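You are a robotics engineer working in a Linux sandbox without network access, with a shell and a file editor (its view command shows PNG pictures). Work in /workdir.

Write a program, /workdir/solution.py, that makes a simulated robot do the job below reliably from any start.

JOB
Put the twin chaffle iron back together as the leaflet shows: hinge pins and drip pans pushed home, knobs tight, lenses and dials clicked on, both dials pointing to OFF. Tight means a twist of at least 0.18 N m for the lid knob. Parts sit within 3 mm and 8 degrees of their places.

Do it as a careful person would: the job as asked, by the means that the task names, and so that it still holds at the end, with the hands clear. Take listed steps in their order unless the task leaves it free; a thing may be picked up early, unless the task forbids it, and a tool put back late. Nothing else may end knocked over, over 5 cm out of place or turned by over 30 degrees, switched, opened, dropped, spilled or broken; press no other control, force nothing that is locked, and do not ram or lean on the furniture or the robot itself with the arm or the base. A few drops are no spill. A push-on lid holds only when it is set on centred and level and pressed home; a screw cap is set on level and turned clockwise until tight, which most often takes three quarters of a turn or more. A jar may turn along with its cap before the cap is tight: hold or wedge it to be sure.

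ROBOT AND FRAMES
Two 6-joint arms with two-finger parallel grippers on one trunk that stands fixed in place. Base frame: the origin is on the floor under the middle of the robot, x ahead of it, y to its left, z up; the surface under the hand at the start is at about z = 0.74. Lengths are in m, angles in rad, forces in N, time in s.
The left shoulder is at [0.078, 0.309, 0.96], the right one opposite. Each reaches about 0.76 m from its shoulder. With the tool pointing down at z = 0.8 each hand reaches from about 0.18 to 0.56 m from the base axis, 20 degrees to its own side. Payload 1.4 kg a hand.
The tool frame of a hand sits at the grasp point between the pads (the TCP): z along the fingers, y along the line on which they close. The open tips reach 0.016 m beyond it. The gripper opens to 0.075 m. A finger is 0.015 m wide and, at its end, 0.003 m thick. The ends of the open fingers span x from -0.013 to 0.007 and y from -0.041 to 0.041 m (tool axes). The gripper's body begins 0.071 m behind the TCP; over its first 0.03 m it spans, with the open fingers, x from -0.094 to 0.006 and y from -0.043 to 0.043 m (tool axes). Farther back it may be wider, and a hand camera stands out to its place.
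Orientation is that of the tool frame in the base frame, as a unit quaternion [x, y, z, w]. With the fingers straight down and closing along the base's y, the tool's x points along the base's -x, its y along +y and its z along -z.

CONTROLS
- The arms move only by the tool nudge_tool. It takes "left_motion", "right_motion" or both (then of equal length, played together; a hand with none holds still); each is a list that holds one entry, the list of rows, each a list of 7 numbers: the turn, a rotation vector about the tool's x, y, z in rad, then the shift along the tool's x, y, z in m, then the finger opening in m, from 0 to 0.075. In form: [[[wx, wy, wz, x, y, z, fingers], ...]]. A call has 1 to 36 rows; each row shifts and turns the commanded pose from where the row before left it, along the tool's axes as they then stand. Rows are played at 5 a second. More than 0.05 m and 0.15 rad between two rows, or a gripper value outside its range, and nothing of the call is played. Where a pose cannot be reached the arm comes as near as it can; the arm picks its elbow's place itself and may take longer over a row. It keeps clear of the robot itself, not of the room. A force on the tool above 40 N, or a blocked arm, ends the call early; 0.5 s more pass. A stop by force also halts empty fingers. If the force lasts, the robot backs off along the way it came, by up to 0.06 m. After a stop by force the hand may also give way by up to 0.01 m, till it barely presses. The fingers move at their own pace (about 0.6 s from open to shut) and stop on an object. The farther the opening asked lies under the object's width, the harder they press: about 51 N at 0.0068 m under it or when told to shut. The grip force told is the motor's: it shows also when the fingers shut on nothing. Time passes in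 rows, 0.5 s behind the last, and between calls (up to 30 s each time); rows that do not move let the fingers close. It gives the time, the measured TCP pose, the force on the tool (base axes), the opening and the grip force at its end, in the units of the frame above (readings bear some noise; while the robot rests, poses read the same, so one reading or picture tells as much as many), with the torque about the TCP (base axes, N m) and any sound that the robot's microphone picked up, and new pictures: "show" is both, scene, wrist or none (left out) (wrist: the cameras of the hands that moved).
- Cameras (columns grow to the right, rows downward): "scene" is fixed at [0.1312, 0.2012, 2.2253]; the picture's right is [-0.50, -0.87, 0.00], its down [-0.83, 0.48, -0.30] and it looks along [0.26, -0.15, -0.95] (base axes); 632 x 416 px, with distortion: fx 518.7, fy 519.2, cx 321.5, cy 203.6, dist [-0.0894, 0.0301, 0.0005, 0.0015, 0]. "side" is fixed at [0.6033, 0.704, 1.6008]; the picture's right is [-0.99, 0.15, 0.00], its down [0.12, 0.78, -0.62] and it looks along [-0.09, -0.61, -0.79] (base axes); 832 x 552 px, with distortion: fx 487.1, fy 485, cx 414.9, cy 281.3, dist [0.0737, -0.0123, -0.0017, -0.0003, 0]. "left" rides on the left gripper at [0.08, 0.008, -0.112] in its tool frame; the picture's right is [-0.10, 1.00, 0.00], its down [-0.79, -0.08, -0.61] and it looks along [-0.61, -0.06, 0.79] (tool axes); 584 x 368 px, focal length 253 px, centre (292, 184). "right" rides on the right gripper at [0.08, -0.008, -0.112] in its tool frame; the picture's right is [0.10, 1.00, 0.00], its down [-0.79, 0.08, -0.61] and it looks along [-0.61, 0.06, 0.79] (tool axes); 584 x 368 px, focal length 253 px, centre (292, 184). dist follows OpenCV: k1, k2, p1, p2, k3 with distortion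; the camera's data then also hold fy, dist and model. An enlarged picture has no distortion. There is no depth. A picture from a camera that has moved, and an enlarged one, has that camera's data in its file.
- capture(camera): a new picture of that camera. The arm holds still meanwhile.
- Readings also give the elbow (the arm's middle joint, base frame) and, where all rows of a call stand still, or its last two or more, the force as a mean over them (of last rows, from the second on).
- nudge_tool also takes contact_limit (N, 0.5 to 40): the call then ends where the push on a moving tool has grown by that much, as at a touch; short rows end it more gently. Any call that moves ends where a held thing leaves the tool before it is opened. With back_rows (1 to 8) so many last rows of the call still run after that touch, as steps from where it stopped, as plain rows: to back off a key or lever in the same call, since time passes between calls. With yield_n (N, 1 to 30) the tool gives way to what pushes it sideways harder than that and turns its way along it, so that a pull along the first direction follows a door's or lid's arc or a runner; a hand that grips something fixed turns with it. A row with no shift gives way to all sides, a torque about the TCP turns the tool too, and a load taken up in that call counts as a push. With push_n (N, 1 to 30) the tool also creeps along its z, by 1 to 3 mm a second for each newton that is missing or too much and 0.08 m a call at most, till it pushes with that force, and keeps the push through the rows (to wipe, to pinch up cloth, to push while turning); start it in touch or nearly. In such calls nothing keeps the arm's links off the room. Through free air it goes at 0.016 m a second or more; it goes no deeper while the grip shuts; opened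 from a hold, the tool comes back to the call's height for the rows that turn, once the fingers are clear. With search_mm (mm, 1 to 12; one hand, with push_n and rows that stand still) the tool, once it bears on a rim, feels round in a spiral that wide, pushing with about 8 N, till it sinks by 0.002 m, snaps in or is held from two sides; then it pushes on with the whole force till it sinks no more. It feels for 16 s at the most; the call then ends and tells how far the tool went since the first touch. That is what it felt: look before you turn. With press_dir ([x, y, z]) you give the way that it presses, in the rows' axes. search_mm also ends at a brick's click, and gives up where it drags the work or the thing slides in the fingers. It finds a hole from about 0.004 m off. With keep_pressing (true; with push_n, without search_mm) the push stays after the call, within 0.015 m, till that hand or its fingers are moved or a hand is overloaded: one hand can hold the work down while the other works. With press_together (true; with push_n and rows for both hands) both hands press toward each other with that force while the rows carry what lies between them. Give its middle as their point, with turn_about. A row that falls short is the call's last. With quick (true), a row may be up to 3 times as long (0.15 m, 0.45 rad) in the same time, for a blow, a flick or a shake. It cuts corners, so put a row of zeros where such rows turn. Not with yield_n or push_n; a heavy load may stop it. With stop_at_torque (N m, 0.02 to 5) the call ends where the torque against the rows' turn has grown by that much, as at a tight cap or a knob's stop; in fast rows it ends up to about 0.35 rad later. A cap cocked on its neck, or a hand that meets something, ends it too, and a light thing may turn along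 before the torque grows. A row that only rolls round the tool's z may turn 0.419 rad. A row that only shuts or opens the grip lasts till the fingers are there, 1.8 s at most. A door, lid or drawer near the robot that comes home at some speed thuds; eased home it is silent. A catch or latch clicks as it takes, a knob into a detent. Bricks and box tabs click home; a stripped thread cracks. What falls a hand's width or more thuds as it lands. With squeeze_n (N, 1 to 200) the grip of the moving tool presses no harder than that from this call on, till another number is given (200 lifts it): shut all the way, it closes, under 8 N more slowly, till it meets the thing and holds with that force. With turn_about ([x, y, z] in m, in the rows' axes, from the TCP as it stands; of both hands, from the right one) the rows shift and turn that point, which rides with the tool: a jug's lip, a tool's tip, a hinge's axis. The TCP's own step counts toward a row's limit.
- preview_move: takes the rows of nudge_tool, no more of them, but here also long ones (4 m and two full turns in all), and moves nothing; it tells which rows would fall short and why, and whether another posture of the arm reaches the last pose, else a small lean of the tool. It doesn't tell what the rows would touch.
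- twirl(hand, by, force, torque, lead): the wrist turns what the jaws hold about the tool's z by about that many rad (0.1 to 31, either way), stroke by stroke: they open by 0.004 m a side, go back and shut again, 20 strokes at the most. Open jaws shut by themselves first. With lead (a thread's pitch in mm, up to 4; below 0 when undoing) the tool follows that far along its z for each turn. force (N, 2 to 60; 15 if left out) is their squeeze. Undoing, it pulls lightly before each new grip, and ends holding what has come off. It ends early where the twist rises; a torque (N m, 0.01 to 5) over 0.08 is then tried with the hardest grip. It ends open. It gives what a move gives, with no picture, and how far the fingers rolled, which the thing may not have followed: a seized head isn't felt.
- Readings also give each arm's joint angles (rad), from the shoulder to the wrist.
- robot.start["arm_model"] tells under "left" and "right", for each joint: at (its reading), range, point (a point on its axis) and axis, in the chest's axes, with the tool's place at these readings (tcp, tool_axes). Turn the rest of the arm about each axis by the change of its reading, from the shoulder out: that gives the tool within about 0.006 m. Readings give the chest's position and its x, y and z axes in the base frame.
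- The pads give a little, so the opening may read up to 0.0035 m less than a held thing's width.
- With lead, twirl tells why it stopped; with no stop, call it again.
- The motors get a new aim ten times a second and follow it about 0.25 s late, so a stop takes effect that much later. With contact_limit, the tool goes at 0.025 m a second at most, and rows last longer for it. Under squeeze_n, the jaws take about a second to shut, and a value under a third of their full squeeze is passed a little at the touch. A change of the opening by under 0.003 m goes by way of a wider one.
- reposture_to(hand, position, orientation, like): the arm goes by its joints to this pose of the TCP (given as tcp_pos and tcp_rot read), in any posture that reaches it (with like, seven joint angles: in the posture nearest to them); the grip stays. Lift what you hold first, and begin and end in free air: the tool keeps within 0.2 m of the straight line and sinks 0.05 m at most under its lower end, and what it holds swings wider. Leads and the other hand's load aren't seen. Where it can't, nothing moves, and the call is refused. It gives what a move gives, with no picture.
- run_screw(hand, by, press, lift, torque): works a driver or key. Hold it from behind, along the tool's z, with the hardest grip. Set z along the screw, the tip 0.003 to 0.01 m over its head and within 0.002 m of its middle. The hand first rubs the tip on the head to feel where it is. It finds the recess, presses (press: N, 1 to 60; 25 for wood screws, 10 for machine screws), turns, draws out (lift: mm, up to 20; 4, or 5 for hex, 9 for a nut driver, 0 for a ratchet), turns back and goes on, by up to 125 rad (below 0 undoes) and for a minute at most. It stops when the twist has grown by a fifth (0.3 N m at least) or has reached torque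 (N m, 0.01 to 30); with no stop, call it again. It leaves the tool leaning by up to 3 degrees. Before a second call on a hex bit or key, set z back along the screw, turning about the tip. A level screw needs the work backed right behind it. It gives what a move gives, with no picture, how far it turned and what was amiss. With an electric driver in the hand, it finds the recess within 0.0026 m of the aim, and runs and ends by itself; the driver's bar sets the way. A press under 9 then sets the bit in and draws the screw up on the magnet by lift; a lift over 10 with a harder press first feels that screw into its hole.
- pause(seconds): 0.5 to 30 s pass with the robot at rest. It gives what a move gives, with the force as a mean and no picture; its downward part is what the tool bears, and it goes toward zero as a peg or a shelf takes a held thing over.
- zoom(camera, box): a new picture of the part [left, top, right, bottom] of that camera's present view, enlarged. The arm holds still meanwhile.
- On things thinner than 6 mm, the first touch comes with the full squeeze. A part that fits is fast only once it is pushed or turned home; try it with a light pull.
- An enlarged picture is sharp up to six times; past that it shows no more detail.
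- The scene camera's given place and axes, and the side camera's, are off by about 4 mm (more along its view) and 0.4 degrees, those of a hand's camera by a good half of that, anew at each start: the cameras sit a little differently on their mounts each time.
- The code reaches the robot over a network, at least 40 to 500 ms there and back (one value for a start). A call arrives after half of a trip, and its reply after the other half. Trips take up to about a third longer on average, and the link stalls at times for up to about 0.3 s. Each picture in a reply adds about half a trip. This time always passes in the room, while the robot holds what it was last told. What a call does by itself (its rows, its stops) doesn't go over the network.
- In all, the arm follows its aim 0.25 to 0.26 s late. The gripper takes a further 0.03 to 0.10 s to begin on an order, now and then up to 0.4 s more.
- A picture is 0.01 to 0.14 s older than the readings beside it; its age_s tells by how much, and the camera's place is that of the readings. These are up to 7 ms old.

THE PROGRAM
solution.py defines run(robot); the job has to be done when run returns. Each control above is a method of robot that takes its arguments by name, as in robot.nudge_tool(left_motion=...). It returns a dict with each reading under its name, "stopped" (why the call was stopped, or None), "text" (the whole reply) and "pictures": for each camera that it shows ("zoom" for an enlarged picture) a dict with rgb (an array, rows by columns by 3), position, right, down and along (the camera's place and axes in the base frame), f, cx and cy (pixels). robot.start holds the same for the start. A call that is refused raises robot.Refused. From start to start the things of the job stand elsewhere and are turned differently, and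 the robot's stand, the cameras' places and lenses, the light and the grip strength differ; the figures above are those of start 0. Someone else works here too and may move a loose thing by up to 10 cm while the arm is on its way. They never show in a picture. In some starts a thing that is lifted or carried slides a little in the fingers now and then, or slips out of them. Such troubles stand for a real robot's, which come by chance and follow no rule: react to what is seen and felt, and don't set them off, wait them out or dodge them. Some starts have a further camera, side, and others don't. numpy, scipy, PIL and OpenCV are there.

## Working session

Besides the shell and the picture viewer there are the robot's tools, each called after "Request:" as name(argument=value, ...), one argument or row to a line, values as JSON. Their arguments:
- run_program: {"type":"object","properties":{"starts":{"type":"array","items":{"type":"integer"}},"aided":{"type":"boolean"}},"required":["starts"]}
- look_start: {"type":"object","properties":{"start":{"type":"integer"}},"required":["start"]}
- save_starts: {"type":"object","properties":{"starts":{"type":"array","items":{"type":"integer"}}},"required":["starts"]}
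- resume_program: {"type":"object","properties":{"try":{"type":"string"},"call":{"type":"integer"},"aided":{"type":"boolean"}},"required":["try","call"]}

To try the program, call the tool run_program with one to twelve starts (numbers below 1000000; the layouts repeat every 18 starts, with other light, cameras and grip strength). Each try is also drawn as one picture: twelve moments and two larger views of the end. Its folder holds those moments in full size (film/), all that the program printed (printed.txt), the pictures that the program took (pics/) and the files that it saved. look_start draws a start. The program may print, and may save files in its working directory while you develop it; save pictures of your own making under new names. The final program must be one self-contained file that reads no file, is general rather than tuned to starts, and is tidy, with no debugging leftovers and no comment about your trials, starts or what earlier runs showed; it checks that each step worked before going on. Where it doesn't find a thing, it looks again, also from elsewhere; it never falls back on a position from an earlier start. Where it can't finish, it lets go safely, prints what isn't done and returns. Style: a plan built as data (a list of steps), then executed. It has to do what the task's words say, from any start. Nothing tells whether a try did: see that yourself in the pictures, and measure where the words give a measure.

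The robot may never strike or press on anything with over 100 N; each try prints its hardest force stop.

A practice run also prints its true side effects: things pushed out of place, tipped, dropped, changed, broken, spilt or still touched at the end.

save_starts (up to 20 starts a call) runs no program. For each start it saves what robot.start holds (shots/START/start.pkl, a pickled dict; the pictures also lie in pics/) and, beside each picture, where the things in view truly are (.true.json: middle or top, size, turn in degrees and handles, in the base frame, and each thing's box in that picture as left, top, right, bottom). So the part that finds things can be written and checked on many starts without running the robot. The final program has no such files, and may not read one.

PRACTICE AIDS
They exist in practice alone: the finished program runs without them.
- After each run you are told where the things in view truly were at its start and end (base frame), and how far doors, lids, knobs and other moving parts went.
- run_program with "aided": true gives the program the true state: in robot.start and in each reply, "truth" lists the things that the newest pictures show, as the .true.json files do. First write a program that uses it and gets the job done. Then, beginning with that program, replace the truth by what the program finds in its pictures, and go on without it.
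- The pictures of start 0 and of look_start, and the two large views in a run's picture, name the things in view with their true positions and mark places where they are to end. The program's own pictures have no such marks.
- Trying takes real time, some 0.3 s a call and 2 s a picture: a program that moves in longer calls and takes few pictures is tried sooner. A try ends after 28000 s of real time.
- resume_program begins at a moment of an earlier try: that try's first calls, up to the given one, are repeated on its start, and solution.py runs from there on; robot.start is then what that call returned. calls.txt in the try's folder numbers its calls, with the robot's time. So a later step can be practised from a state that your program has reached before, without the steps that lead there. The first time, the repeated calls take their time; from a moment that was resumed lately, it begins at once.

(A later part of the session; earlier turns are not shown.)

```bash
cd /workdir; cat src/a_geom.py src/b_shape_core.py
```

```text
"""Puts the twin chaffle iron together as its leaflet shows.

The scene camera maps the table top and finds the parts. The speckles of that map and the
edges of the iron tell each hand camera where it truly is, which corrects the arms' readings.
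Every part is measured in the fingers, set in place by feel, and looked at afterwards.
"""
import math
from dataclasses import dataclass, field

import cv2
import numpy as np
from scipy.spatial import ConvexHull

cv2.setNumThreads(1)

MM = 1e-3
DEG = math.pi / 180
TABLE = 0.74
UP = np.array([0.0, 0.0, 1.0])


class Setback(Exception):
    """A move or a check did not come off; the step may be tried anew."""


# ---------------------------------------------------------------- poses

def unit(v):
    v = np.asarray(v, float)
    return v / np.maximum(np.linalg.norm(v, axis=-1, keepdims=True), 1e-12)


def wrap(angle):
    return (angle + math.pi) % (2 * math.pi) - math.pi


def rotation(vector):
    return cv2.Rodrigues(np.asarray(vector, float).reshape(3, 1))[0]


def rotation_vector(matrix):
    sine = 0.5 * np.array([matrix[2, 1] - matrix[1, 2], matrix[0, 2] - matrix[2, 0], matrix[1, 0] - matrix[0, 1]])
    size, cosine = np.linalg.norm(sine), 0.5 * (np.trace(matrix) - 1)
    if cosine < -0.9:
        return cv2.Rodrigues(np.ascontiguousarray(matrix))[0].ravel()
    return sine * (math.atan2(size, cosine) / size if size > 1e-12 else 1.0)


def turn(axis, angle):
    """4 x 4 turns about the x, y or z axis (0, 1, 2), for one angle or an array of them."""
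    angle = np.asarray(angle, float)
    out = np.zeros(angle.shape + (4, 4))
    i, j = (axis + 1) % 3, (axis + 2) % 3
    out[..., axis, axis] = out[..., 3, 3] = 1
    out[..., i, i] = out[..., j, j] = np.cos(angle)
    out[..., j, i] = np.sin(angle)
    out[..., i, j] = -out[..., j, i]
    return out


def shift(x, y=None, z=None):
    out = np.eye(4)
    out[:3, 3] = x if y is None else (x, y, z)
    return out


def flat_pose(x, y, z, yaw):
    """An upright pose, or an array of them."""
    out = turn(2, yaw + 0 * (x + y + z))
    out[..., 0, 3], out[..., 1, 3], out[..., 2, 3] = x, y, z
    return out


def inverse(pose):
    out = np.eye(4)
    out[:3, :3] = pose[:3, :3].T
    out[:3, 3] = -pose[:3, :3].T @ pose[:3, 3]
    return out


def apply(pose, points):
    """Points moved by one pose, or a row of points for each of an array of poses."""
    if pose.ndim == 2:
        return np.asarray(points, float) @ pose[:3, :3].T + pose[:3, 3]
    return points @ pose[..., :3, :3].swapaxes(-1, -2) + pose[..., None, :3, 3]


def yaw_of(pose):
    return math.atan2(pose[1, 0] - pose[0, 1], pose[0, 0] + pose[1, 1])


def tilt_of(pose):
    return math.acos(min(1.0, max(-1.0, pose[2, 2])))


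def twisted(pose, twist):
    """The pose shifted by twist[:3] and turned about its own origin by twist[3:], in outer axes."""
    out = pose.copy()
    out[:3, :3] = rotation(twist[3:]) @ pose[:3, :3]
    out[:3, 3] += twist[:3]
    return out


def twist_between(start, end):
    return np.r_[end[:3, 3] - start[:3, 3], rotation_vector(end[:3, :3] @ start[:3, :3].T)]


def lever(arms):
    """Matrices that take a twist about an origin to the motion of points at these offsets."""
    arms = np.asarray(arms, float)
    out = np.zeros(arms.shape[:-1] + (3, 6))
    for i in range(3):
        j, k = (i + 1) % 3, (i + 2) % 3
        out[..., i, i] = 1
        out[..., i, 3 + j] = arms[..., k]
        out[..., i, 3 + k] = -arms[..., j]
    return out


def carry_twist(offset):
    """Takes a twist about one origin to the same motion about an origin at this offset."""
    out = np.eye(6)
    out[:3] = lever(offset)
    return out


def spread(shift_mm, turn_deg, axes=None):
    """Covariance of a twist with these standard deviations along and about the given axes."""
    sd = np.r_[np.broadcast_to(shift_mm, 3) * MM, np.broadcast_to(turn_deg, 3) * DEG]
    frame = np.kron(np.eye(2), np.eye(3) if axes is None else axes[:3, :3])
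    return frame @ np.diag(sd ** 2) @ frame.T


def carried(cover, origin, point):
    """The covariance of a twist about one origin, as one about another point."""
    carry = carry_twist(point - origin)
    return carry @ cover @ carry.T


def line(start, end, steps):
    twist = twist_between(start, end)
    return [twisted(start, twist * (i + 1) / steps) for i in range(steps)]


# ---------------------------------------------------------------- arm kinematics

JOINT_LOW = np.array([-2.583, -1.535, 0.035, -1.535, 0.035, -2.059])
JOINT_HIGH = np.array([3.019, 2.059, 3.054, 1.535, 3.106, 2.059])
UPPER_ARM, FOREARM, ELBOW_BEND = 0.264, math.hypot(0.245, 0.06), math.atan2(0.06, 0.245)
WRIST_LINK, TOOL_OFFSET = 0.074, np.array([0.044, 0.0, 0.1663])
LINK_OFFSETS = [shift(0.02, 0, 0), shift(0, 0, UPPER_ARM), shift(-0.06, 0, 0.245), shift(0, 0, WRIST_LINK),
                np.eye(4), shift(TOOL_OFFSET)]
JOINT_AXES = (2, 1, 1, 1, 0, 2)
POINTING_DOWN = np.diag([-1.0, 1.0, -1.0, 1.0])


def shoulder(side):
    """Side is 1 for the left arm and -1 for the right."""
    return np.array([0.06, 0.3 * side, 0.96])


def chain(side, joints):
    """Tool pose, joint positions and joint axes."""
    signs = (-side, 1, 1, 1, -side, -side)
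    pose, points, axes = shift(shoulder(side)), np.zeros((6, 3)), np.zeros((6, 3))
    for i, axis in enumerate(JOINT_AXES):
        points[i], axes[i] = pose[:3, 3], signs[i] * pose[:3, axis]
        pose = pose @ turn(axis, signs[i] * (joints[i] - (math.pi / 2 if i == 4 else 0))) @ LINK_OFFSETS[i]
    return pose, points, axes


def jacobian(points, axes, at):
    return np.vstack([np.cross(axes, at - points).T, axes.T])


def solve_joints(side, poses):
    """Joint angles for one tool pose or an array of them; the arm is stretched toward what is out of reach."""
    turns = poses[..., :3, :3]
    wrist = poses[..., :3, 3] - turns @ TOOL_OFFSET - shoulder(side)
    swing = np.arctan2(wrist[..., 1], wrist[..., 0])
    local = turn(2, -swing)[..., :3, :3] @ turns
    pitch = np.arctan2(local[..., 0, 2], local[..., 2, 2]) % (2 * math.pi)
    lean = -np.arcsin(np.clip(local[..., 1, 2], -1, 1))
    roll = np.arctan2(local[..., 1, 0], local[..., 1, 1])
    out = np.hypot(wrist[..., 0], wrist[..., 1]) - 0.02 - WRIST_LINK * np.sin(pitch)
    up = wrist[..., 2] - WRIST_LINK * np.cos(pitch)
    cosine = (out ** 2 + up ** 2 - UPPER_ARM ** 2 - FOREARM ** 2) / (2 * UPPER_ARM * FOREARM)
    elbow = np.arccos(np.clip(cosine, -1, math.cos(0.16)))
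    lift = np.arctan2(out, up) - np.arctan2(FOREARM * np.sin(elbow), UPPER_ARM + FOREARM * np.cos(elbow))
    return np.stack([-side * swing, lift, elbow + ELBOW_BEND, pitch - lift - elbow - ELBOW_BEND,
                     math.pi / 2 - side * lean, -side * roll], -1)


def joint_room(joints):
    """How far the joints are from their ends (rad) and the arm from its full stretch (dm); negative if beyond."""
    room = np.minimum(joints - JOINT_LOW, JOINT_HIGH - joints).min(-1)
    return np.minimum(room, 10 * (UPPER_ARM + FOREARM) * (math.cos(0.08) - np.cos((joints[..., 2] - ELBOW_BEND) / 2)))


def hand_turn(heading, tilt):
    """Fingers down with the camera at the back, leaning by tilt toward the heading."""
    return turn(2, heading) @ turn(1, -np.asarray(tilt, float)) @ POINTING_DOWN


# ---------------------------------------------------------------- shapes

def around(radius, z, count, x=0.0, y=0.0):
    angle = (np.arange(count) + 0.5) * 2 * math.pi / count
    return np.c_[x + radius * np.cos(angle), y + radius * np.sin(angle), np.full(count, z)]


def mesh(*axes):
    return np.stack(np.meshgrid(*axes, indexing="ij"), -1).reshape(-1, len(axes)).astype(float)


class Shape:
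    """A thing in its own frame, given in mm: solids that hide and block, edges and coloured spots that show."""
    SKIN = 0.35 * MM

    def __init__(self, spacing):
        self.spacing = spacing
        self.tubes, self.blocks, self.corners, self.barrels, self.rims = [], [], [], [], []
        self.marks, self.spots = np.zeros((0, 7)), {}

    @property
    def hull(self):
        return np.vstack(self.corners)

    @property
    def radius(self):
        return np.linalg.norm(self.hull[:, :2], axis=1).max()

    def tube(self, x, y, inner, outer, low, high):
        self.tubes.append(np.array([x, y, inner, outer, low, high]) * MM)
        self.corners.append(np.vstack([around(outer, z, 16, x, y) for z in (low, high)]) * MM)

    def solid(self, corners):
        """The convex body with these corners."""
        self.corners.append(np.reshape(corners, (-1, 3)) * MM)
        faces = np.unique(ConvexHull(self.corners[-1]).equations.round(7), axis=0)
        self.blocks.append((faces[:, :3], -faces[:, 3]))
        return np.array(corners, float)

    def block(self, xs, ys, zs):
        return self.solid([[(xs[i], ys[j], z) for i, j in ((0, 0), (1, 0), (1, 1), (0, 1))] for z in zs])

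    def paint(self, colour, points):
        self.spots[colour] = np.vstack([self.spots.get(colour, np.zeros((0, 3))), np.reshape(points, (-1, 3)) * MM])

    def mark(self, points, tangents, weight):
        self.marks = np.vstack([self.marks, np.c_[points * MM, tangents, np.full(len(points), weight)]])

    def stroke(self, start, end, weight=1.0):
        start, end = np.array(start, float), np.array(end, float)
        count = max(2, round(np.linalg.norm(end - start) / self.spacing))
        share = (np.arange(count)[:, None] + 0.8) / (count + 0.6)
        self.mark(start + share * (end - start), np.tile(unit(end - start), (count, 1)), weight)

    def frame(self, ends, weight=1.0):
        """Marks all edges of a prism."""
        for i in range(len(ends[0])):
            self.stroke(ends[0][i], ends[1][i], weight)
            for end in ends:
                self.stroke(end[i - 1], end[i], weight)

    def circle(self, centre, radius, weight=1.0, axis=2):
        count = max(8, round(2 * math.pi * radius / self.spacing))
        angle = np.arange(count) * 2 * math.pi / count
        radial = np.roll(np.c_[np.zeros(count), np.cos(angle), np.sin(angle)], axis, 1)
        self.mark(np.array(centre) + radius * radial, np.cross(np.eye(3)[axis], radial), weight)

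    def barrel(self, start, end, radius, end_radius=None, weight=1.0):
        """A round surface whose outline depends on where it is seen from."""
        ends = np.array([start, end], float) * MM
        count = max(2, round(np.linalg.norm(ends[1] - ends[0]) / (self.spacing * MM)))
        self.barrels.append((ends, radius * MM, (radius if end_radius is None else end_radius) * MM, weight, count))

    def rounded(self, centre, radius, fillet, weight=1.0):
        """A rounded rim (a torus about z) whose outline depends on where it is seen from."""
        count = max(8, round(2 * math.pi * (radius + abs(fillet)) / self.spacing))
        self.rims.append((np.array(centre) * MM, radius * MM, fillet * MM, weight, count))

    def edges(self, eye):
        marks = [self.marks]
        for (start, end), first, last, weight, count in self.barrels:
            axis = unit(end - start)
            toward = unit(eye - start - axis * ((eye - start) @ axis))
            sine = min(first / max((eye - start) @ toward, 1e-6), 0.9)
            share = (np.arange(count)[:, None] + 0.8) / (count + 0.6)
            for hand in (1, -1):
                out = hand * np.cross(axis, toward) * math.sqrt(1 - sine ** 2) + toward * sine
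                a, b = start + first * out, end + last * out
                marks.append(np.c_[a + share * (b - a), np.tile(np.r_[unit(b - a), weight], (count, 1))])
        for centre, radius, fillet, weight, count in self.rims:
            angle = np.arange(count) * 2 * math.pi / count
            radial = np.c_[np.cos(angle), np.sin(angle), np.zeros(count)]
            tangent, core = np.cross(UP, radial), centre + radius * radial
            out = unit(np.cross(tangent, eye - core))
            out *= np.sign((out * radial).sum(1, keepdims=True) + 1e-9)
            marks.append(np.c_[core + fillet * out, tangent, np.full(count, weight)])
        marks = np.vstack(marks)
        return marks[:, :3], marks[:, 3:6], marks[:, 6]

    def hides(self, points, eye):
        """Which of the points a solid hides from the eye."""
        way = eye - points
        way = np.where(np.abs(way) < 1e-9, 1e-9, way)
        hidden = np.zeros(len(points), bool)
        for normals, limits in self.blocks:
            rate = way @ normals.T
            cross = (limits - self.SKIN - points @ normals.T) / np.where(np.abs(rate) < 1e-12, 1e-12, rate)
            hidden |= np.where(rate < 0, cross, 0).max(1, initial=0) < np.where(rate > 0, cross, 1).min(1, initial=1)
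        level = (way[:, :2] ** 2).sum(1)
        for x, y, inner, outer, low, high in self.tubes:
            offset = points[:, :2] - (x, y)
            middle = -(offset * way[:, :2]).sum(1) / level
            miss = (offset ** 2).sum(1) / level - middle ** 2
            half = np.sqrt(np.maximum((outer - self.SKIN) ** 2 / level - miss, 0))
            a, b = (low + self.SKIN - points[:, 2]) / way[:, 2], (high - self.SKIN - points[:, 2]) / way[:, 2]
            enter = np.maximum(np.maximum(np.minimum(a, b), middle - half), 0)
            leave = np.minimum(np.minimum(np.maximum(a, b), middle + half), 1)
            bore = np.sqrt(np.maximum((inner + self.SKIN) ** 2 / level - miss, 0)) * (inner > 0)
            hidden |= (enter < leave) & ((enter < middle - bore) | (leave > middle + bore))
        return hidden


    def distance(self, points):
        """How far the points lie outside the solids, or a little less."""
        best = np.full(len(points), np.inf)
        for normals, limits in self.blocks:
            best = np.minimum(best, (points @ normals.T - limits).max(1))
        for x, y, inner, outer, low, high in self.tubes:
            radius = np.hypot(points[:, 0] - x, points[:, 1] - y)
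            aside = np.maximum(radius - outer, inner - radius if inner else -1)
            above = np.maximum(points[:, 2] - high, low - points[:, 2])
            best = np.minimum(best, np.where((aside > 0) & (above > 0), np.hypot(aside, above), np.maximum(aside, above)))
        return best
```

```bash
cd /workdir; cat src/c_fit.py src/d_map.py
```

```text
# ---------------------------------------------------------------- pictures and edge fitting

class View:
    """A picture without distortion and the pose of its camera (axes: right, down, along)."""

    def __init__(self, picture, pose=None):
        self.rgb = np.ascontiguousarray(picture["rgb"], np.uint8)
        self.focal = float(picture["f"])
        self.centre = np.array([picture["cx"], picture["cy"]], float) - 0.5
        self.size = np.array(self.rgb.shape[1::-1])
        self.pose = given_pose(picture) if pose is None else pose

    def project(self, points):
        local = apply(inverse(self.pose), points)
        depth = np.maximum(local[..., 2], 1e-3)
        return local[..., :2] / depth[..., None] * self.focal + self.centre, depth

    def motion(self, points):
        """Pixels per metre for small moves of the points."""
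        pixels, depth = self.project(points)
        axes = self.pose[:3, :3].T
        slope = (pixels - self.centre) / self.focal
        return (axes[:2] - slope[..., None] * axes[2]) * (self.focal / depth)[..., None, None]

    def rays(self, pixels):
        slope = (np.asarray(pixels, float) - self.centre) / self.focal
        return np.concatenate([slope, np.ones(slope.shape[:-1] + (1,))], -1) @ self.pose[:3, :3].T

    def on_plane(self, pixels, height):
        rays = self.rays(pixels)
        return self.pose[:3, 3] + rays * (height - self.pose[2, 3]) / np.minimum(rays[..., 2:], -1e-6)

    def inside(self, pixels, border=0):
        return np.all((pixels >= border) & (pixels <= self.size - 1 - border), -1)

    def covered(self, solids, margin=0):
        """A mask of the pixels that these shapes, each with its pose, cover."""
        mask = np.zeros(self.size[::-1], np.uint8)
        for shape, pose in solids:
            for corners in shape.corners:
                pixels, depth = self.project(apply(pose, corners))
                if depth.max() > 0.01:
                    hull = cv2.convexHull(np.clip(pixels, -2e4, 2e4).astype(np.int32))
                    cv2.fillConvexPoly(mask, hull, 255)
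        return cv2.dilate(mask, np.ones((2 * margin + 1,) * 2, np.uint8))


def given_pose(picture):
    axes = np.column_stack([picture[k] for k in ("right", "down", "along")]).astype(float)
    left, _, right = np.linalg.svd(axes)
    pose = shift(np.asarray(picture["position"], float))
    pose[:3, :3] = left @ right
    return pose


def tone(rgb):
    """Channels in which a step between two dark surfaces counts about as much as between bright ones."""
    root = np.sqrt(rgb.astype(np.float32) + 4)
    return cv2.transform(root, np.array([[0.33, 0.34, 0.33], [0.5, 0, -0.5], [-0.35, 0.7, -0.35]], np.float32))


@dataclass
class Fit:
    """A fitted pose, its covariance, the share of the expected edges that was seen, and their number."""
    pose: np.ndarray
    cover: np.ndarray
    seen: float
    count: int


class EdgeSet:
    """The edges of a shape that one view should show at a pose."""
    HALF_STEP = 0.35

    def __init__(self, view, shape, pose, others):
        eye = view.pose[:3, 3]
        points, tangents, self.weight = shape.edges(apply(inverse(pose), eye))
        self.local = points
        points, tangents = apply(pose, points), tangents @ pose[:3, :3].T
        pixels, depth = view.project(points)
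        keep = view.inside(pixels, 3) & (depth > 0.02)
        for solid, place in [(shape, pose), *others]:
            back = inverse(place)
            keep[keep] = ~solid.hides(apply(back, points[keep]), apply(back, eye))
        motion = view.motion(points)
        along = np.einsum("nij,nj->ni", motion, tangents)
        length = np.linalg.norm(along, axis=1) * depth / view.focal
        keep &= length > 0.2
        along = unit(along[keep])
        self.view, self.local, self.pixels, self.depth = view, self.local[keep], pixels[keep], depth[keep]
        self.weight = self.weight[keep] * np.minimum(length[keep], 1)
        self.along, self.normal = along, along[:, ::-1] * (1, -1)
        self.slope = motion[keep] @ lever(points[keep] - pose[:3, 3])

    def scorer(self, blur, reach):
        """A function that rates twists by how well the edges then lie on steps in the picture."""
        low = np.maximum(self.pixels.min(0) - reach - 4 * blur, 0).astype(int)
        high = np.minimum(self.pixels.max(0) + reach + 4 * blur + 1, self.view.size).astype(int)
        scale = min(1.0, 1.2 / blur)
        crop = tone(self.view.rgb[low[1]:high[1], low[0]:high[0]])
        size = np.maximum(np.round((high - low) * scale).astype(int), 2)
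        crop = cv2.GaussianBlur(cv2.resize(crop, tuple(size), interpolation=cv2.INTER_AREA), (0, 0), 0.9)
        du, dv = cv2.Sobel(crop, -1, 1, 0, scale=0.3), cv2.Sobel(crop, -1, 0, 1, scale=0.3)
        tensor = np.dstack([(du * du).sum(2), 2 * (du * dv).sum(2), (dv * dv).sum(2)])
        pick = slice(None, None, max(1, len(self.pixels) // 160))
        scale = size / (high - low)
        start = ((self.pixels[pick] - low + 0.5) * scale - 0.5).astype(np.float32)
        slope = (self.slope[pick] * scale[:, None]).astype(np.float32)
        nx, ny = self.normal[pick].T
        form = np.stack([nx * nx - ny * ny, 2 * nx * ny, ny * ny - nx * nx], -1).astype(np.float32)
        weight = self.weight[pick] * len(self.pixels) / len(start)

        def rate(twists):
            at = start + (twists.astype(np.float32) @ slope.reshape(-1, 6).T).reshape(len(twists), -1, 2)
            power = np.einsum("snk,nk->sn", cv2.remap(tensor, at, None, cv2.INTER_LINEAR), form)
            step = np.sqrt(np.maximum(power, 0))
            return (step / (step + 2 * self.HALF_STEP)) @ weight
        return rate

    def steps(self, reach):
        """Offsets (pixels along the normals) and strengths of the steps near each edge point."""
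        stride = max(0.75, self.view.focal / self.depth.mean() * 0.1 * MM)
        offsets = np.arange(-math.ceil(reach / stride) - 3, math.ceil(reach / stride) + 4) * stride
        line_up = self.pixels[:, None] + offsets[:, None] * self.normal[:, None]
        profile = 0
        for aside in (-2, -1, 0, 1, 2):
            at = (line_up + aside * stride * self.along[:, None]).astype(np.float32)
            sample = cv2.remap(self.view.rgb, at, None, cv2.INTER_LINEAR, borderMode=cv2.BORDER_REPLICATE)
            profile = profile + 0.2 * sample.astype(np.float32)
        toned = tone(profile)
        step = np.linalg.norm(toned[:, 3:-1] + toned[:, 4:] - toned[:, 1:-3] - toned[:, :-4], axis=2) / 2
        sharp = np.linalg.norm(2 * (profile[:, 3:-1] - profile[:, 1:-3]) + profile[:, 4:] - profile[:, :-4], axis=2)
        before, here, after = sharp[:, :-2], sharp[:, 1:-1], sharp[:, 2:]
        peak = (here > before) & (here >= after)
        fine = 0.5 * (before - after) / np.minimum(before - 2 * here + after, -1e-6)
        step = step[:, 1:-1]
        return offsets[3:-3] + np.where(peak, fine, 0) * stride, peak * step ** 2 / (step ** 2 + self.HALF_STEP ** 2)


def search_pose(sets, cover, pose_offset):
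    """The twist within the prior that lays the edges best on the pictures, found by sampling."""
    random = np.random.default_rng(0)
    values, vectors = np.linalg.eigh(cover)
    root = vectors * np.sqrt(np.maximum(values, 0))
    centre = np.linalg.lstsq(root, pose_offset, rcond=None)[0]
    total = sum(s.weight.sum() for s in sets)
    reaches = [np.sqrt((np.einsum("nij,jk->nik", s.slope, root) ** 2).sum((1, 2))).mean() for s in sets]
    best, width = np.zeros((1, 6)) + centre, 1.2
    for share in (0.25, 0.12, 0.06):
        raters = [s.scorer(max(1.0, r * share), 3 * r) for s, r in zip(sets, reaches)]
        for _ in range(2):
            draws = np.vstack([best, best[random.integers(len(best), size=300)] + width * random.normal(size=(300, 6))])
            score = sum(rate(draws @ root.T) for rate in raters) / total - 0.002 * ((draws - centre) ** 2).sum(1)
            best, width = draws[np.argsort(-score)[:12]], width * 0.55
    return root @ best[0]


def fit_pose(views, shape, prior, cover, others=(), search=True, start=None):
    """Fits a shape's pose to its edges in the views, from a prior pose with this twist covariance."""
    pose = prior if start is None else start
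    known = np.linalg.inv(cover)

    def edge_sets():
        sets = [EdgeSet(view, shape, pose, others) for view in views]
        return [s for s in sets if len(s.pixels) >= 4]

    sets = edge_sets()
    if sets and search:
        pose = twisted(pose, search_pose(sets, cover, twist_between(pose, prior)))
        sets = edge_sets()
    info, seen, count = known, 0.0, 0
    for gates in ((0.9, 0.7, 0.5), (0.45, 0.3, 0.25, 0.25)):
        if not sets:
            break
        offset, twist, found = twist_between(prior, pose), np.zeros(6), []
        for s in sets:
            per_mm = np.maximum(s.view.focal / s.depth * MM, 2.4)[:, None]
            found.append((np.einsum("ni,nij->nj", s.normal, s.slope), per_mm, *s.steps(2.5 * gates[0] * per_mm.mean())))
        for gate in gates:
            info, pull, hit = known.copy(), -known @ offset, 0.0
            for s, (slope, per_mm, offsets, strength) in zip(sets, found):
                trust = strength * np.exp(-0.5 * ((offsets - (slope @ twist)[:, None]) / (gate * per_mm)) ** 2)
                rows, choice = np.arange(len(trust)), trust.argmax(1)
                weight = s.weight * trust[rows, choice]
                hit += weight.sum()
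                weight = weight / (0.3 * per_mm[:, 0]) ** 2
                info += slope.T @ (slope * weight[:, None])
                pull += slope.T @ (weight * offsets[rows, choice])
            twist = np.linalg.solve(info, pull)
        pose = twisted(pose, twist)
        seen, count = hit / sum(s.weight.sum() for s in sets), sum(len(s.pixels) for s in sets)
        if gates[-1] > 0.25:
            sets = edge_sets()
    return Fit(pose, np.linalg.inv(info), seen, count)



# ---------------------------------------------------------------- the table top as a map

class TableMap:
    """The table top from above at 1 mm a pixel; its speckles tell a hand camera where it is."""
    LOW, SIZE = np.array([0.1, -0.8]), np.array([860, 1560])
    PATCH, PATCHES = 14, 60

    def __init__(self, views):
        total = np.zeros((*self.SIZE[::-1], 4), np.float32)
        for view in views:
            fade = np.minimum.outer(*[np.minimum(np.arange(n), np.arange(n)[::-1]) for n in view.size[::-1]])
            fade = np.minimum(fade, 20).astype(np.float32)[..., None]
            total += self.flatten(view, np.dstack([view.rgb * fade, fade]), (0, 0), self.SIZE)
        self.rgb = (total[..., :3] / np.maximum(total[..., 3:], 1e-3)).astype(np.uint8)
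        self.speckles = self.bare = None
        eye = views[0].pose[:3, 3]
        row, column = (eye[:2] - self.LOW) / MM + 0.5
        self.view = View({"rgb": self.rgb.swapaxes(0, 1), "f": (eye[2] - TABLE) / MM, "cx": column, "cy": row,
                          "position": eye, "right": (0, 1, 0), "down": (1, 0, 0), "along": (0, 0, -1)})

    def flatten(self, view, image, corner, size):
        back = inverse(view.pose)
        lens = np.array([[view.focal, 0, view.centre[0]], [0, view.focal, view.centre[1]], [0, 0, 1]])
        origin = apply(back, np.r_[self.LOW + np.array(corner) * MM, TABLE])
        warp = lens @ np.column_stack([back[:3, 0] * MM, back[:3, 1] * MM, origin])
        return cv2.warpPerspective(image, warp, tuple(map(int, size)), flags=cv2.INTER_LINEAR | cv2.WARP_INVERSE_MAP)

    def learn(self, bare):
        """Takes the speckles from where the table is bare."""
        self.bare = cv2.erode(bare.astype(np.uint8), np.ones((5, 5), np.uint8))
        self.speckles = self.grain(self.rgb, self.bare)

    @staticmethod
    def grain(rgb, mask):
        mask = mask.astype(np.float32)
        level = np.log(cv2.transform(rgb.astype(np.float32), np.ones((1, 3))) + 30) * mask
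        fine, coarse = (cv2.GaussianBlur(level, (0, 0), s) / (cv2.GaussianBlur(mask, (0, 0), s) + 1e-4) for s in (1, 4))
        return np.clip((fine - coarse) * mask, -0.08, 0.08)

    def matches(self, view, mask, reach):
        """Pairs of points: where patches seem to lie by the view's pose, and where the map has them."""
        half = self.PATCH + (4 if reach > 8 else 0)
        foot, radius = (view.pose[:2, 3] - self.LOW) / MM, min(3.2 * (view.pose[2, 3] - TABLE), 0.36) / MM
        low = np.clip(foot - radius, reach, self.SIZE - reach).astype(int)
        size = np.clip(foot + radius, reach, self.SIZE - reach).astype(int) - low
        if size.min() < 4 * half:
            return np.zeros((0, 3)), np.zeros((0, 2))
        valid = (self.flatten(view, mask, low, size) > 250).astype(np.uint8)
        valid &= cv2.circle(np.zeros_like(valid), tuple(map(int, foot - low)), int(radius), 1, -1)
        valid &= self.bare[low[1]:low[1] + size[1], low[0]:low[0] + size[0]]
        cover = cv2.blur(valid.astype(np.float32), (2 * half + 1,) * 2, borderType=cv2.BORDER_CONSTANT)
        spots = np.argwhere(cover[half:-half:half, half:-half:half] > 0.7)[:, ::-1] * half + half
        spots = spots[np.unique(np.linspace(0, len(spots) - 1, min(len(spots), self.PATCHES)).astype(int))]
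        grain = self.grain(self.flatten(view, view.rgb, low, size), valid)
        seem, true = [], []
        for u, v in spots:
            x, y = low + (u, v)
            window = self.speckles[y - half - reach:y + half + reach + 1, x - half - reach:x + half + reach + 1]
            score = cv2.matchTemplate(window, grain[v - half:v + half + 1, u - half:u + half + 1], cv2.TM_CCOEFF_NORMED)
            _, best, _, (i, j) = cv2.minMaxLoc(score)
            if best > (0.3 if reach > 8 else 0.45) and 0 < i < 2 * reach and 0 < j < 2 * reach:
                fine = [0.5 * (a - b) / min(a + b - 2 * best, -1e-6) for a, b in (score[j, i - 1:i + 2:2], score[j - 1:j + 2:2, i])]
                seem.append((x, y))
                true.append((x + i - reach + fine[0], y + j - reach + fine[1]))
        seem, true = (self.LOW + np.reshape(p, (-1, 2)) * MM for p in (seem, true))
        return np.c_[seem, np.full(len(seem), TABLE)], true

    def locate(self, view, cover, mask):
        """Corrects the view's pose, known to this twist covariance; None if the speckles do not tell."""
        prior, known, random = view.pose, np.linalg.inv(cover), np.random.default_rng(0)
        grid = np.stack(np.meshgrid(*map(np.arange, view.size)), -1)[::4, ::4]
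        steep = (unit(view.rays(grid))[..., 2] < -0.28).astype(np.uint8) * 255
        mask = mask & cv2.resize(steep, tuple(view.size), interpolation=cv2.INTER_NEAREST)
        doubt = math.sqrt(np.trace(cover[:3, :3]) + np.trace(cover[3:, 3:]) * 0.25 ** 2) / MM
        for reach in [r for r in (48, 20, 7) if r < 8 * doubt + 3] + [3]:
            seem, true = self.matches(view, mask, reach)
            if len(seem) < 6:
                view.pose = prior
                return None
            rays = apply(inverse(view.pose), seem)
            noise = 0.4 * MM * np.maximum(np.linalg.norm(rays, axis=1) ** 2 / (view.pose[2, 3] - TABLE) / 0.35, 1) ** 0.7
            gate, weight = max(0.06 * reach, 1.0) * MM, None
            for _ in range(4):
                way = rays @ view.pose[:3, :3].T
                way *= (TABLE - view.pose[2, 3]) / way[:, 2:]
                slope = lever(way)
                slope = slope[:, :2] - (way[:, :2] / way[:, 2:])[..., None] * slope[:, 2:]
                miss, offset = true - view.pose[:2, 3] - way[:, :2], twist_between(prior, view.pose)
                infos, pulls = np.einsum("nki,nkj->nij", slope, slope), np.einsum("nki,nk->ni", slope, miss)
                if weight is None:
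                    trios = random.integers(len(miss), size=(150, 3))
                    guesses = np.linalg.solve(known * gate ** 2 / 4 + infos[trios].sum(1),
                                              (pulls[trios].sum(1) - known @ offset * gate ** 2 / 4)[..., None])[..., 0]
                    left = np.linalg.norm(miss - np.einsum("nki,gi->gnk", slope, guesses), axis=2)
                    left = left[np.exp(-0.5 * (left / gate) ** 2).sum(1).argmax()]
                else:
                    left = np.linalg.norm(miss, axis=1)
                agree = np.exp(-0.5 * (left / np.maximum(gate, 1.5 * noise)) ** 2)
                weight = agree / noise ** 2
                info = known + np.tensordot(weight, infos, 1)
                view.pose = twisted(view.pose, np.linalg.solve(info, weight @ pulls - known @ offset))
        if agree.sum() < max(6, 0.5 * len(agree)):
            view.pose = prior
            return None
        return Fit(view.pose, np.linalg.inv(info), agree.mean(), len(agree))
```

```bash
cd /workdir; cat src/e_arm.py src/f_steps.py
```

```text
# ---------------------------------------------------------------- one arm

STIFFNESS = np.array([80.0, 80.0, 80.0, 10.0, 10.0, 10.0])
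WIDE = 0.075


def quaternion_turn(quaternion):
    x, y, z, w = quaternion
    return rotation(unit([x, y, z]) * 2 * math.atan2(math.sqrt(x * x + y * y + z * z), w))


def turn_quaternion(matrix):
    vector = rotation_vector(matrix)
    angle = np.linalg.norm(vector)
    return [*(unit(vector) * math.sin(angle / 2)), math.cos(angle / 2)]


def weight_torques(side, joints):
    """Rough torques (N m) that the arm's own weight puts on its joints."""
    pose, points, axes = chain(side, joints)
    masses = np.array([0.0, 1.3, 1.0, 0.45, 0.4, 0.65])
    middles = np.vstack([(points[:4] + points[1:5]) / 2, points[4] + np.outer((0.02, 0.08), pose[:3, 2])])
    beyond = np.cumsum(masses[::-1])[::-1]
    moment = np.cumsum((middles * masses[:, None])[::-1], 0)[::-1] - points * beyond[:, None]
    return 9.81 * (moment[:, 0] * axes[:, 1] - moment[:, 1] * axes[:, 0])


class Calibration:
    """Where the tool truly is for given joint readings: a Kalman filter over the arm's hidden errors.

    The state holds, for each joint, an offset, a sag under weight, a scale error, play and a passing
    error, and then the errors of the arm's foot and of the tool's seat.
    """
    MIDDLE = np.array([0.0, 0.4, 1.6, 0.7, 1.57, 0.0])
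    PASSING, FOOT, SEAT = slice(24, 30), slice(30, 36), slice(36, 42)
    DRIFT = np.array([1.0, 1.0, 1.0, 1.8, 1.8, 1.8]) * 1e-3

    def __init__(self, side):
        self.side, self.state = side, np.zeros(42)
        self.state[6:24] = np.array([0, 0.7, 0, 5, 5, 0, 0, -1, 0, 0, -5, 0, -2.3, -0.5, -0.2, -0.3, -0.7, -0.4]) * 1e-3
        self.cover = np.diag(np.r_[[0.03] * 6, 0, 1e-3, 2e-3, 5e-3, 4e-3, 2e-3, [4e-3] * 6, [6e-4] * 6,
                                   self.DRIFT, [6e-3] * 3, 6e-3, 0.015, 6e-3, [2e-3] * 3, [5e-3] * 3] ** 2)

    def terms(self, joints, way):
        return np.hstack([np.diag(t) for t in (np.ones(6), weight_torques(self.side, joints),
                                                joints - self.MIDDLE, way, np.ones(6))])

    def ends(self):
        foot = shift(shoulder(self.side))
        return twisted(foot, self.state[self.FOOT]) @ inverse(foot), twisted(np.eye(4), self.state[self.SEAT])

    def tool(self, joints, way):
        """The true tool pose and how it changes with the state."""
        terms, (foot, seat) = self.terms(joints, way), self.ends()
        pose, points, axes = chain(self.side, joints + terms @ self.state[:30])
        slope = np.hstack([jacobian(points, axes, pose[:3, 3]) @ terms, carry_twist(pose[:3, 3] - shoulder(self.side)),
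                           np.kron(np.eye(2), pose[:3, :3])])
        return foot @ pose @ seat, slope

    def true_joints(self, poses):
        foot, seat = self.ends()
        return solve_joints(self.side, inverse(foot) @ poses @ inverse(seat))

    def room(self, poses):
        """The joints' room to spare at each of these true tool poses."""
        true = self.true_joints(poses)
        return np.minimum(joint_room(true), joint_room(true - self.terms(self.MIDDLE, np.zeros(6)) @ self.state[:30]))

    def joints(self, pose, way):
        joints = true = self.true_joints(pose)
        for _ in range(2):
            joints = true - self.terms(joints, way) @ self.state[:30]
        return np.clip(joints, JOINT_LOW + 0.005, JOINT_HIGH - 0.005)

    def moved(self, distance):
        """The passing errors are forgotten as the joints move on."""
        keep = np.ones(42)
        keep[self.PASSING] = 0.9 * math.exp(-distance / 0.4)
        self.state *= keep
        self.cover *= np.outer(keep, keep)
        self.cover[self.PASSING, self.PASSING] += np.diag(self.DRIFT ** 2 * (1 - keep[self.PASSING] ** 2))

    def update(self, joints, way, seen, info):
        """Takes in a tool pose that was seen with this information matrix."""
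        before = self.state.copy()
        for _ in range(3):
            pose, slope = self.tool(joints, way)
            gain = self.cover @ slope.T @ np.linalg.solve(info @ slope @ self.cover @ slope.T + np.eye(6), info)
            self.state = before + gain @ (twist_between(pose, seen) + slope @ (self.state - before))
        self.cover -= gain @ slope @ self.cover
        self.cover = 0.5 * (self.cover + self.cover.T) + np.diag(np.r_[[2e-4] * 6, np.zeros(36)] ** 2)


class Arm:
    """Moves one arm in true poses, allowing for its hidden errors, soft joints and friction."""
    STILL = np.array([0.4, 0.6, 0.8, 1.2, 1.2, 2.0]) * 1e-3

    def __init__(self, robot, name):
        self.robot, self.name, self.side = robot, name, 1 if name == "left" else -1
        self.calibration = Calibration(self.side)
        self.friction, self.sag = np.array([5.0, 14.0, 6.0, 6.0, 6.0, 6.0]) * 1e-3, np.zeros(6)
        self.way, self.opening, self.joints = np.zeros(6), WIDE, None
        self.read(robot.start)
        self.aim, self.in_step = self.joints.copy(), False

    def read(self, reply):
        pose = shift(np.array(reply[self.name + "_tcp_pos"], float))
        pose[:3, :3] = quaternion_turn(reply[self.name + "_tcp_rot"])
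        joints = np.array(reply[self.name + "_joint angles"], float)[[0, 1, 3, 4, 5, 6]]
        rough, points, axes = chain(self.side, joints)
        slope, trust = jacobian(points, axes, rough[:3, 3]), np.array([100, 100, 100, 2, 2, 2.0])
        joints += np.linalg.solve(slope.T * trust @ slope + np.eye(6), slope.T * trust @ twist_between(rough, pose))
        if self.joints is not None:
            self.calibration.moved(np.linalg.norm(joints - self.joints))
        self.joints, self.reply, self.width = joints, reply, float(reply[self.name + "_width"])

    @property
    def pose(self):
        return self.calibration.tool(self.joints, self.way)[0]

    def fall_in_step(self, joints):
        """Goes to these joint angles by an absolute move, after which the commanded pose is known."""
        pose = chain(self.side, joints)[0]
        self.read(self.robot.reposture_to(hand=self.name, position=pose[:3, 3].tolist(),
                                          orientation=[float(v) for v in turn_quaternion(pose[:3, :3])],
                                          like=np.insert(joints, 2, 0.0).tolist()))
        self.aim, self.in_step = joints.copy(), True

    def play(self, aims, opening=None, **options):
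        """Plays commanded joint angles, a row each; a stop of any kind is a setback."""
        self.opening = self.opening if opening is None else float(np.clip(opening, 0, WIDE))
        rows, last, before = [], self.aim, chain(self.side, self.aim)[0]
        for aim in aims:
            step = np.abs(aim - last)
            size = twist_between(before, chain(self.side, aim)[0])
            count = math.ceil(max(np.linalg.norm(size[:3]) / 0.044, np.linalg.norm(size[3:]) / 0.135, step.max() / 0.25, 1))
            for share in np.arange(1, count + 1) / count:
                pose = chain(self.side, last + share * (aim - last))[0]
                change = inverse(before) @ pose
                rows.append([*rotation_vector(change[:3, :3]).tolist(), *change[:3, 3].tolist(), self.opening])
                before = pose
            last = aim
        sounds = ""
        for first in range(0, len(rows), 36):
            more = options if first + 36 >= len(rows) else {}
            self.read(self.robot.nudge_tool(**{self.name + "_motion": [rows[first:first + 36]]}, **more))
            sounds += self.reply["text"]
            if self.reply["stopped"]:
                self.aim, self.in_step = self.joints.copy(), False
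                raise Setback(f"the {self.name} arm was stopped: {self.reply['stopped']}")
        self.aim = last
        return sounds

    def yielding(self, joints, wrench, at):
        """How far the commanded joints must lead to put this force and torque on a point (in tool axes)."""
        pose, points, axes = chain(self.side, joints)
        return jacobian(points, axes, apply(pose, at)).T @ wrench / STIFFNESS

    def follow(self, poses, wrenches=None, at=(0, 0, 0), **options):
        """Passes true tool poses, a row each, leading each joint by its friction in the way that it goes.

        The wrenches press on a point given in tool axes. In free air, what the joints miss is learnt as their sag.
        """
        if not self.in_step:
            self.fall_in_step(self.joints + self.sag)
        aims, start, reached, lead = [], self.joints.copy(), self.joints.copy(), np.zeros(6)
        for i, pose in enumerate(poses):
            going = np.abs(self.calibration.joints(pose, self.way) - reached) > self.STILL
            self.way = np.clip(self.way + going * (self.calibration.joints(pose, self.way) - reached) / 3e-3, -1, 1)
            joints = self.calibration.joints(pose, self.way)
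            lead = np.where(going, np.sign(joints - reached), lead)
            reached = np.where(going, joints, reached)
            push = 0 if wrenches is None else self.yielding(joints, wrenches[i], at)
            aims.append(reached + self.sag + lead * self.friction + push)
        sounds = self.play(aims + aims[-1:], **options)
        if wrenches is None:
            self.sag = np.clip(self.sag + np.abs(lead) * (reached - self.joints), -0.03, 0.03)
        return sounds


# ---------------------------------------------------------------- the leaflet as a plan

@dataclass(eq=False)
class Step:
    """One part into one seat. Poses and ways are in the base's frame, lengths in mm.

    The part goes in along its way and first meets the iron when it is `entry` short of the seat; `key` is
    the point of it that has to be lined up best. `finish` names the skill that makes it fast.
    """
    kind: Kind
    where: str
    seat: np.ndarray
    entry: float
    key: tuple
    force: float
    finish: str = "rest"
    way: np.ndarray = field(default_factory=lambda: -UP)

    def __str__(self):
        return f"{self.kind.name} ({self.where})"


def make_plan():
    sides = (("left", -1), ("right", 1))

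    def at(x, y, z, yaw=0.0):
        return flat_pose(x * MM, y * MM, z * MM, yaw)

    def in_well(side, z):
        return at(side * WELL[0], WELL[1], z)

    return [
        *(Step(RING, name, in_well(side, 34), 8, (0, 0, 0), 3) for name, side in sides),
        *(Step(LOWER, name, in_well(side, 43), 7, (0, -60, 0), 2) for name, side in sides),
        *(Step(UPPER, name, in_well(side, 55), 25, (0, 68, 2), 3) for name, side in sides),
        *(Step(lid, name, in_well(side, 63), 28, (0, 50, 0), 4) for lid, (name, side) in zip((TEAL, YELLOW), sides)),
        *(Step(PIN, name, at(side * (WELL[0] + 6), HINGE[0], HINGE[1] - 8, (side + 1) * math.pi / 2), 44, (29, 0, 8), 8,
               "shove", np.array([-side, 0.0, 0.0])) for name, side in sides),
        *(Step(KNOB, name, in_well(side, 94), 9, (0, 0, 0), 4, "screw") for name, side in sides),
        *(Step(LENS, name, at(side * POSTS[0], POSTS[2], 34), 10, (0, 0, 0), 15, "click") for name, side in sides),
        *(Step(DIAL, name, at(side * POSTS[1], POSTS[2], 34), 10, (0, 0, 0), 15, "click") for name, side in sides),
        *(Step(PAN, name, at(side * WELL[0], -88, 10), 60, (0, 42, 0), 8, "shove", np.array([0.0, 1.0, 0.0]))
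          for name, side in sides),
    ]


PLAN = make_plan()
```

```bash
cd /workdir; cat src/f_parts.py
```

```text
# ---------------------------------------------------------------- the iron, its parts and the hand

WELL, HINGE, POSTS = (74, 14), (90, 72), (28, 120, -82)


def base_shape():
    shape = Shape(4)
    shape.block((-148, 148), (-106, 106), (0, 34))
    shape.paint("black", np.vstack([mesh([0], (-50, 80), [34]), mesh(np.linspace(-140, 140, 9), (-98, 98), [34]),
                                    mesh((-140, 140), (-60, -30, 60), [34])]))
    shape.paint("white", np.vstack([around(9, 42, 4, side * WELL[0], WELL[1]) for side in (1, -1)]))
    shape.paint("table", np.vstack([mesh(np.linspace(-140, 140, 6), (-118, 118), [17]), mesh((-160, 160), (-90, -30, 30, 90), [17])]))
    for side in (1, -1):
        x, y = side * WELL[0], WELL[1]
        shape.barrel((-144, side * 104.2, 31.8), (144, side * 104.2, 31.8), 2)
        shape.barrel((side * 146.2, -102, 31.8), (side * 146.2, 102, 31.8), 2)
        shape.tube(x, y, 53, 60, 34, 50)
        shape.tube(x, y, 0, 19, 34, 42)
        for radius, z in ((60, 50), (55.4, 50), (53, 47.3), (19, 34), (19, 41), (17.5, 42)):
            shape.circle((x, y, z), radius)
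        for hand in (1, -1):
            shape.frame(shape.block((x + 11 * hand, x + 19 * hand), (78, 102), (34, 82)))
            shape.frame(shape.solid([[(x + hand * u, end, z) for u, z in ((9, 34), (9, 47.5), (11.5, 50), (13, 50), (13, 34))]
                                     for end in (-66, -50)]))
            shape.stroke((x + 30 * hand, -106, 10), (x + 30 * hand, -106, 28))
            for face in (11, 19):
                shape.circle((x + face * hand, *HINGE), 3.4, axis=0)
        shape.stroke((x - 30, -106, 28), (x + 30, -106, 28))
        for post in POSTS[:2]:
            shape.tube(side * post, POSTS[2], 0, 3, 34, 43)
            shape.barrel((side * post, POSTS[2], 34), (side * post, POSTS[2], 41), 3)
    return shape


def ring_shape():
    shape = Shape(2)
    shape.tube(0, 0, 20, 29, 0, 8)
    for radius, z in ((29, 0), (28.8, 7.2), (20, 9), (20, 0)):
        shape.circle((0, 0, z), radius)
    shape.paint("copper", around(24.5, 9, 16))
    shape.paint("table", np.vstack([around(35, 4, 10), around(10, 4, 6)]))
    return shape


def lower_shape():
    shape = Shape(2.5)
    shape.tube(0, 0, 0, 52, 0, 9)
    shape.tube(0, 0, 48.5, 52, 0, 12)
    for radius, z in ((52, 12), (48.5, 12), (52, 0)):
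        shape.circle((0, 0, z), radius)
    shape.frame(shape.block((-8, 8), (-88, -62), (1, 17)))
    shape.frame(shape.block((-6, 6), (-62, -51), (3, 12)))
    shape.paint("black", np.vstack([around(3, 9, 4), around(47, 11, 12), mesh((-4, 4), (-84, -79, -74, -67), [13])]))
    shape.paint("table", np.vstack([around(59, 6, 10), mesh((-16, 16), (-80, -68), [8])]))
    return shape


def upper_shape():
    shape = Shape(2.5)
    for inner, outer, low, high in ((0, 52, 0, 8), (41, 45, 8, 20), (0, 11, 8, 20), (0, 3, 20, 48)):
        shape.tube(0, 0, inner, outer, low, high)
    for radius, z, weight in ((52, 0, 1), (52, 8, 1), (41, 20, 1), (45, 20, 1), (41, 8, 0.5), (45, 8, 0.5), (11, 20, 1),
                              (11, 8, 1), (3, 20, 1), (2.2, 48, 1)):
        shape.circle((0, 0, z), radius, weight)
    shape.barrel((0, 0, 8), (0, 0, 20), 11)
    shape.barrel((0, 0, 21), (0, 0, 46), 3)
    shape.frame(shape.block((-10, 10), (51, 72), (2, 6)))
    shape.paint("black", np.vstack([around(25, 8, 4), around(47, 8, 12), mesh((-6, 0, 6), (61, 68), [6])]))
    shape.paint("table", np.vstack([around(59, 6, 10), mesh((-16, 16), [66], [4]), mesh((-4, 4), (78, 83), [4])]))
    return shape


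def lid_shape(colour):
    shape = Shape(2.5)
    for outer, high in ((59, 14), (56, 18), (52, 21), (17, 30.5)):
        shape.tube(0, 0, 0, outer, 0, high)
    shape.rounded((0, 0, 12.7), 52, 7)
    for radius, z in ((59, 0), (17, 20), (16.2, 30.5), (3.8, 30.5)):
        shape.circle((0, 0, z), radius)
    for radius in (27.4, 29.6, 35.4, 37.6, 43.4, 45.6):
        shape.circle((0, 0, 20.7), radius, 0.4)
    shape.barrel((0, 0, 20), (0, 0, 29.5), 17)
    shape.frame(shape.block((-10, 10), (57, 86), (0, 18)))
    shape.paint(colour, np.vstack([around(52, 20, 12), around(23, 20, 4)]))
    shape.paint("black", mesh((-6, 0, 6), (70, 76, 82), [15]))
    shape.paint("table", np.vstack([around(67, 8, 10), mesh((-19, 19), [78], [9])]))
    return shape


def pin_shape():
    shape = Shape(1.5)
    hexagon = around(8 / math.cos(30 * DEG), 0, 6)
    shape.frame(shape.solid([np.c_[np.full(6, x), hexagon[:, 1], 8 + hexagon[:, 0]] for x in (-31, -13)]))
    shape.solid([np.c_[np.full(6, x), 0.3 * hexagon[:, 1], 8 + 0.3 * hexagon[:, 0]] for x in (-13, 29)])
    shape.barrel((-12, 0, 8), (24, 0, 8), 3)
    shape.barrel((25, 0, 8), (31, 0, 8), 3, 1)
    shape.stroke((31, -1, 8), (31, 1, 8), 2)
    shape.paint("steel", np.vstack([mesh((-22, -27, -17), (0, -4, 4), [13]), mesh(np.linspace(-7, 24, 9), [0], [9])]))
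    shape.paint("table", np.vstack([mesh((-3, 10, 23), (-9, 9), [8]), mesh([-22], (-16, 16), [8]), mesh((-39, 37), (-2, 2), [8])]))
    return shape


def pan_shape():
    shape = Shape(2.5)
    shape.frame(shape.block((-33, 33), (-22, -18), (0, 20)))
    shape.frame(shape.block((-9, 9), (-42, -22), (1, 17)))
    shape.block((-28, 28), (-18, 42), (0, 2))
    for wall in (((-28, -26.5), (-18, 42)), ((26.5, 28), (-18, 42)), ((-28, 28), (40.5, 42)), ((-28, 28), (-18, -16.5))):
        shape.block(*wall, (0, 15.5))
    for z in (1, 15.5):
        shape.stroke((-24, 42, z), (24, 42, z))
        for x in (-28, 28):
            shape.stroke((x, -14, z), (x, 38, z))
    shape.paint("steel", mesh((0, -21, 21), (12, -6, 35), [8]))
    shape.paint("black", np.vstack([mesh((-4, 4), (-38, -32, -26), [12]), mesh((-29, -17, 17, 29), [-20], [12])]))
    shape.paint("table", np.vstack([mesh((-35, 35), (0, 18, 36), [8]), mesh((-18, 0, 18), [49], [8]), mesh((-20, 20), [-35], [8])]))
    return shape


def can_shape(radius, height, colour):
    shape = Shape(1.2)
    shape.tube(0, 0, 0, radius, 0, height)
    shape.circle((0, 0, 0), radius)
    shape.circle((0, 0, height), radius - 0.3)
    shape.barrel((0, 0, 0), (0, 0, height), radius)
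    shape.paint(colour, np.vstack([around(0.2 * radius, height, 2), around(0.7 * radius, height, 10)]))
    shape.paint("table", around(radius + 6, height / 2, 10))
    return shape


def leaflet_shape(width):
    shape = Shape(10)
    shape.solid([[(x, y, z) for x, z in ((-2, 0), (157, 253), (175, 253), (175, 0))] for y in (-width / 2 - 3, width / 2 + 3)])
    return shape


FINGER = ((16, -7, 6, 3.0), (-11, -29.8, 6, 7.6), (-48, -63, 6.5, 22.7), (-71, -84, 6.5, 24.0))


def hand_shape(opening):
    """The fingers (given as cuts across them: z, least and most x, thickness) and the gripper's body."""
    shape = Shape(1.5)
    shape.block((-94, 10), (-62, 62), (-101, -62))
    for side in (1, -1):
        cuts = np.array([[(x, side * (opening / MM / 2 + y), z) for x, y in ((least, 0), (least, 3), (most, thick), (most, 0))]
                         for z, least, most, thick in FINGER])
        shape.solid(cuts[:2])
        shape.solid(cuts[1:])
        for run in (((5.8, 3.1, 15), (6, 7.6, -11), (6.45, 22.65, -48)), ((6, 0.6, 16), (6, 2.2, 16)),
                    ((5, 0, 16), (-7, -0.1, 16), (-37.4, 1.2, -20), (-66.7, 3.6, -52))):
            run = (np.array(run) + (0, opening / MM / 2, 0)) * (1, side, 1)
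            for start, end in zip(run, run[1:]):
                shape.stroke(start, end)
    return shape


def hand_balls(opening):
    """Centres and radii of balls that fill the hand, its camera and the wrist, with more margin farther back."""
    balls = [(x, y, -86, 19) for x in (-80, -56, -32, -8) for y in (-32, 0, 32)]
    balls += [(-44, 0, z, 40) for z in (-125, -165, -205)] + [(80, 0, -112, 24), (20, 0, -110, 14), (45, 0, -110, 14)]
    z, least, most, thick = np.array(FINGER)[::-1].T
    for at in (14.4, 10.5, 6, 0.5, -6, -14, -24, -37, -54):
        radius = np.interp(at, z, thick) / 2
        xs = np.linspace(np.interp(at, z, least) + radius, np.interp(at, z, most) - radius, 5 if at > -20 else 4)
        balls += [(x, side * (opening / MM / 2 + radius), at, radius + 0.03 * (14.4 - at)) for x in xs for side in (1, -1)]
    return np.array(balls) * MM


@dataclass
class Grips:
    """Tool poses in a part's frame, with the width that each grips and a cost for being less sure."""
    poses: np.ndarray
    widths: np.ndarray
    costs: np.ndarray


def grips(*families):
    """Each family: the point (mm) that the fingertips reach down to, width (mm), headings, lean, cost."""
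    rows = []
    for point, width, headings, lean, cost in families:
        for heading, tilt in mesh(headings, np.arange(-15, 61, 5)):
            tip = np.array([np.clip(tilt / 6.5 - 1, -4, 5), 0, 16]) * MM
            pose = shift(np.array(point) * MM) @ turn(0, lean * DEG) @ hand_turn(heading * DEG, tilt * DEG) @ shift(-tip)
            rows.append((pose, width * MM, cost + ((tilt - 15) / 40) ** 2))
    return Grips(*map(np.array, zip(*rows)))


@dataclass(eq=False)
class Kind:
    """A sort of part. The repeat is the turn after which it looks the same; 0 if it is round."""
    name: str
    shape: Shape
    repeat: float = 0.0
    grips: Grips = None


ANY, ALONG, ACROSS = np.arange(0, 360, 10), (90, 270), (0, 180)
BASE = Kind("base", base_shape(), 2 * math.pi)
RING = Kind("heating ring", ring_shape(), 0, grips(((0, 0, 2.6), 58, ANY, 0, 0)))
LOWER = Kind("lower plate", lower_shape(), 2 * math.pi,
             grips(((0, -77, 9.8), 16, ALONG, 0, 0), ((0, -75, 5), 16, ALONG, 0, 0), ((0, -75, 13.8), 26, ACROSS, 0, 4)))
UPPER = Kind("upper plate", upper_shape(), 2 * math.pi, grips(((0, 0, 11), 22, ANY, 0, 0)))
TEAL, YELLOW = (Kind(colour + " lid", lid_shape(colour), 2 * math.pi, grips(((0, 0, 23.5), 34, ANY, 0, 0)))
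                for colour in ("teal", "yellow"))
PIN = Kind("hinge pin", pin_shape(), 2 * math.pi,
           grips(((-23, 0, 3.5), 18, ACROSS, 0, 0.5), ((-22, 0, 12.6), 18, ALONG, 0, 2),
                 *(((-23, side, 6.3), 16, ACROSS, 30 * side, 0) for side in (1, -1))))
PAN = Kind("drip pan", pan_shape(), 2 * math.pi,
           grips(((0, -33, 5), 18, ALONG, 0, 0), ((0, -29.2, 6), 25.5, ACROSS, 0, 1), ((0, 0, 4), 56, ALONG, 0, 1)))
KNOB = Kind("lid knob", can_shape(15, 20, "black"), 0, grips(((0, 0, 6), 30, ANY, 0, 0)))
DIAL = Kind("heat dial", can_shape(15, 17.5, "white"), 2 * math.pi, grips(((0, 0, 5), 30, ANY, 0, 0)))
LENS = Kind("lamp lens", can_shape(8, 13.6, "amber"), 0, grips(((0, 0, 4), 16, ANY, 0, 0)))
```

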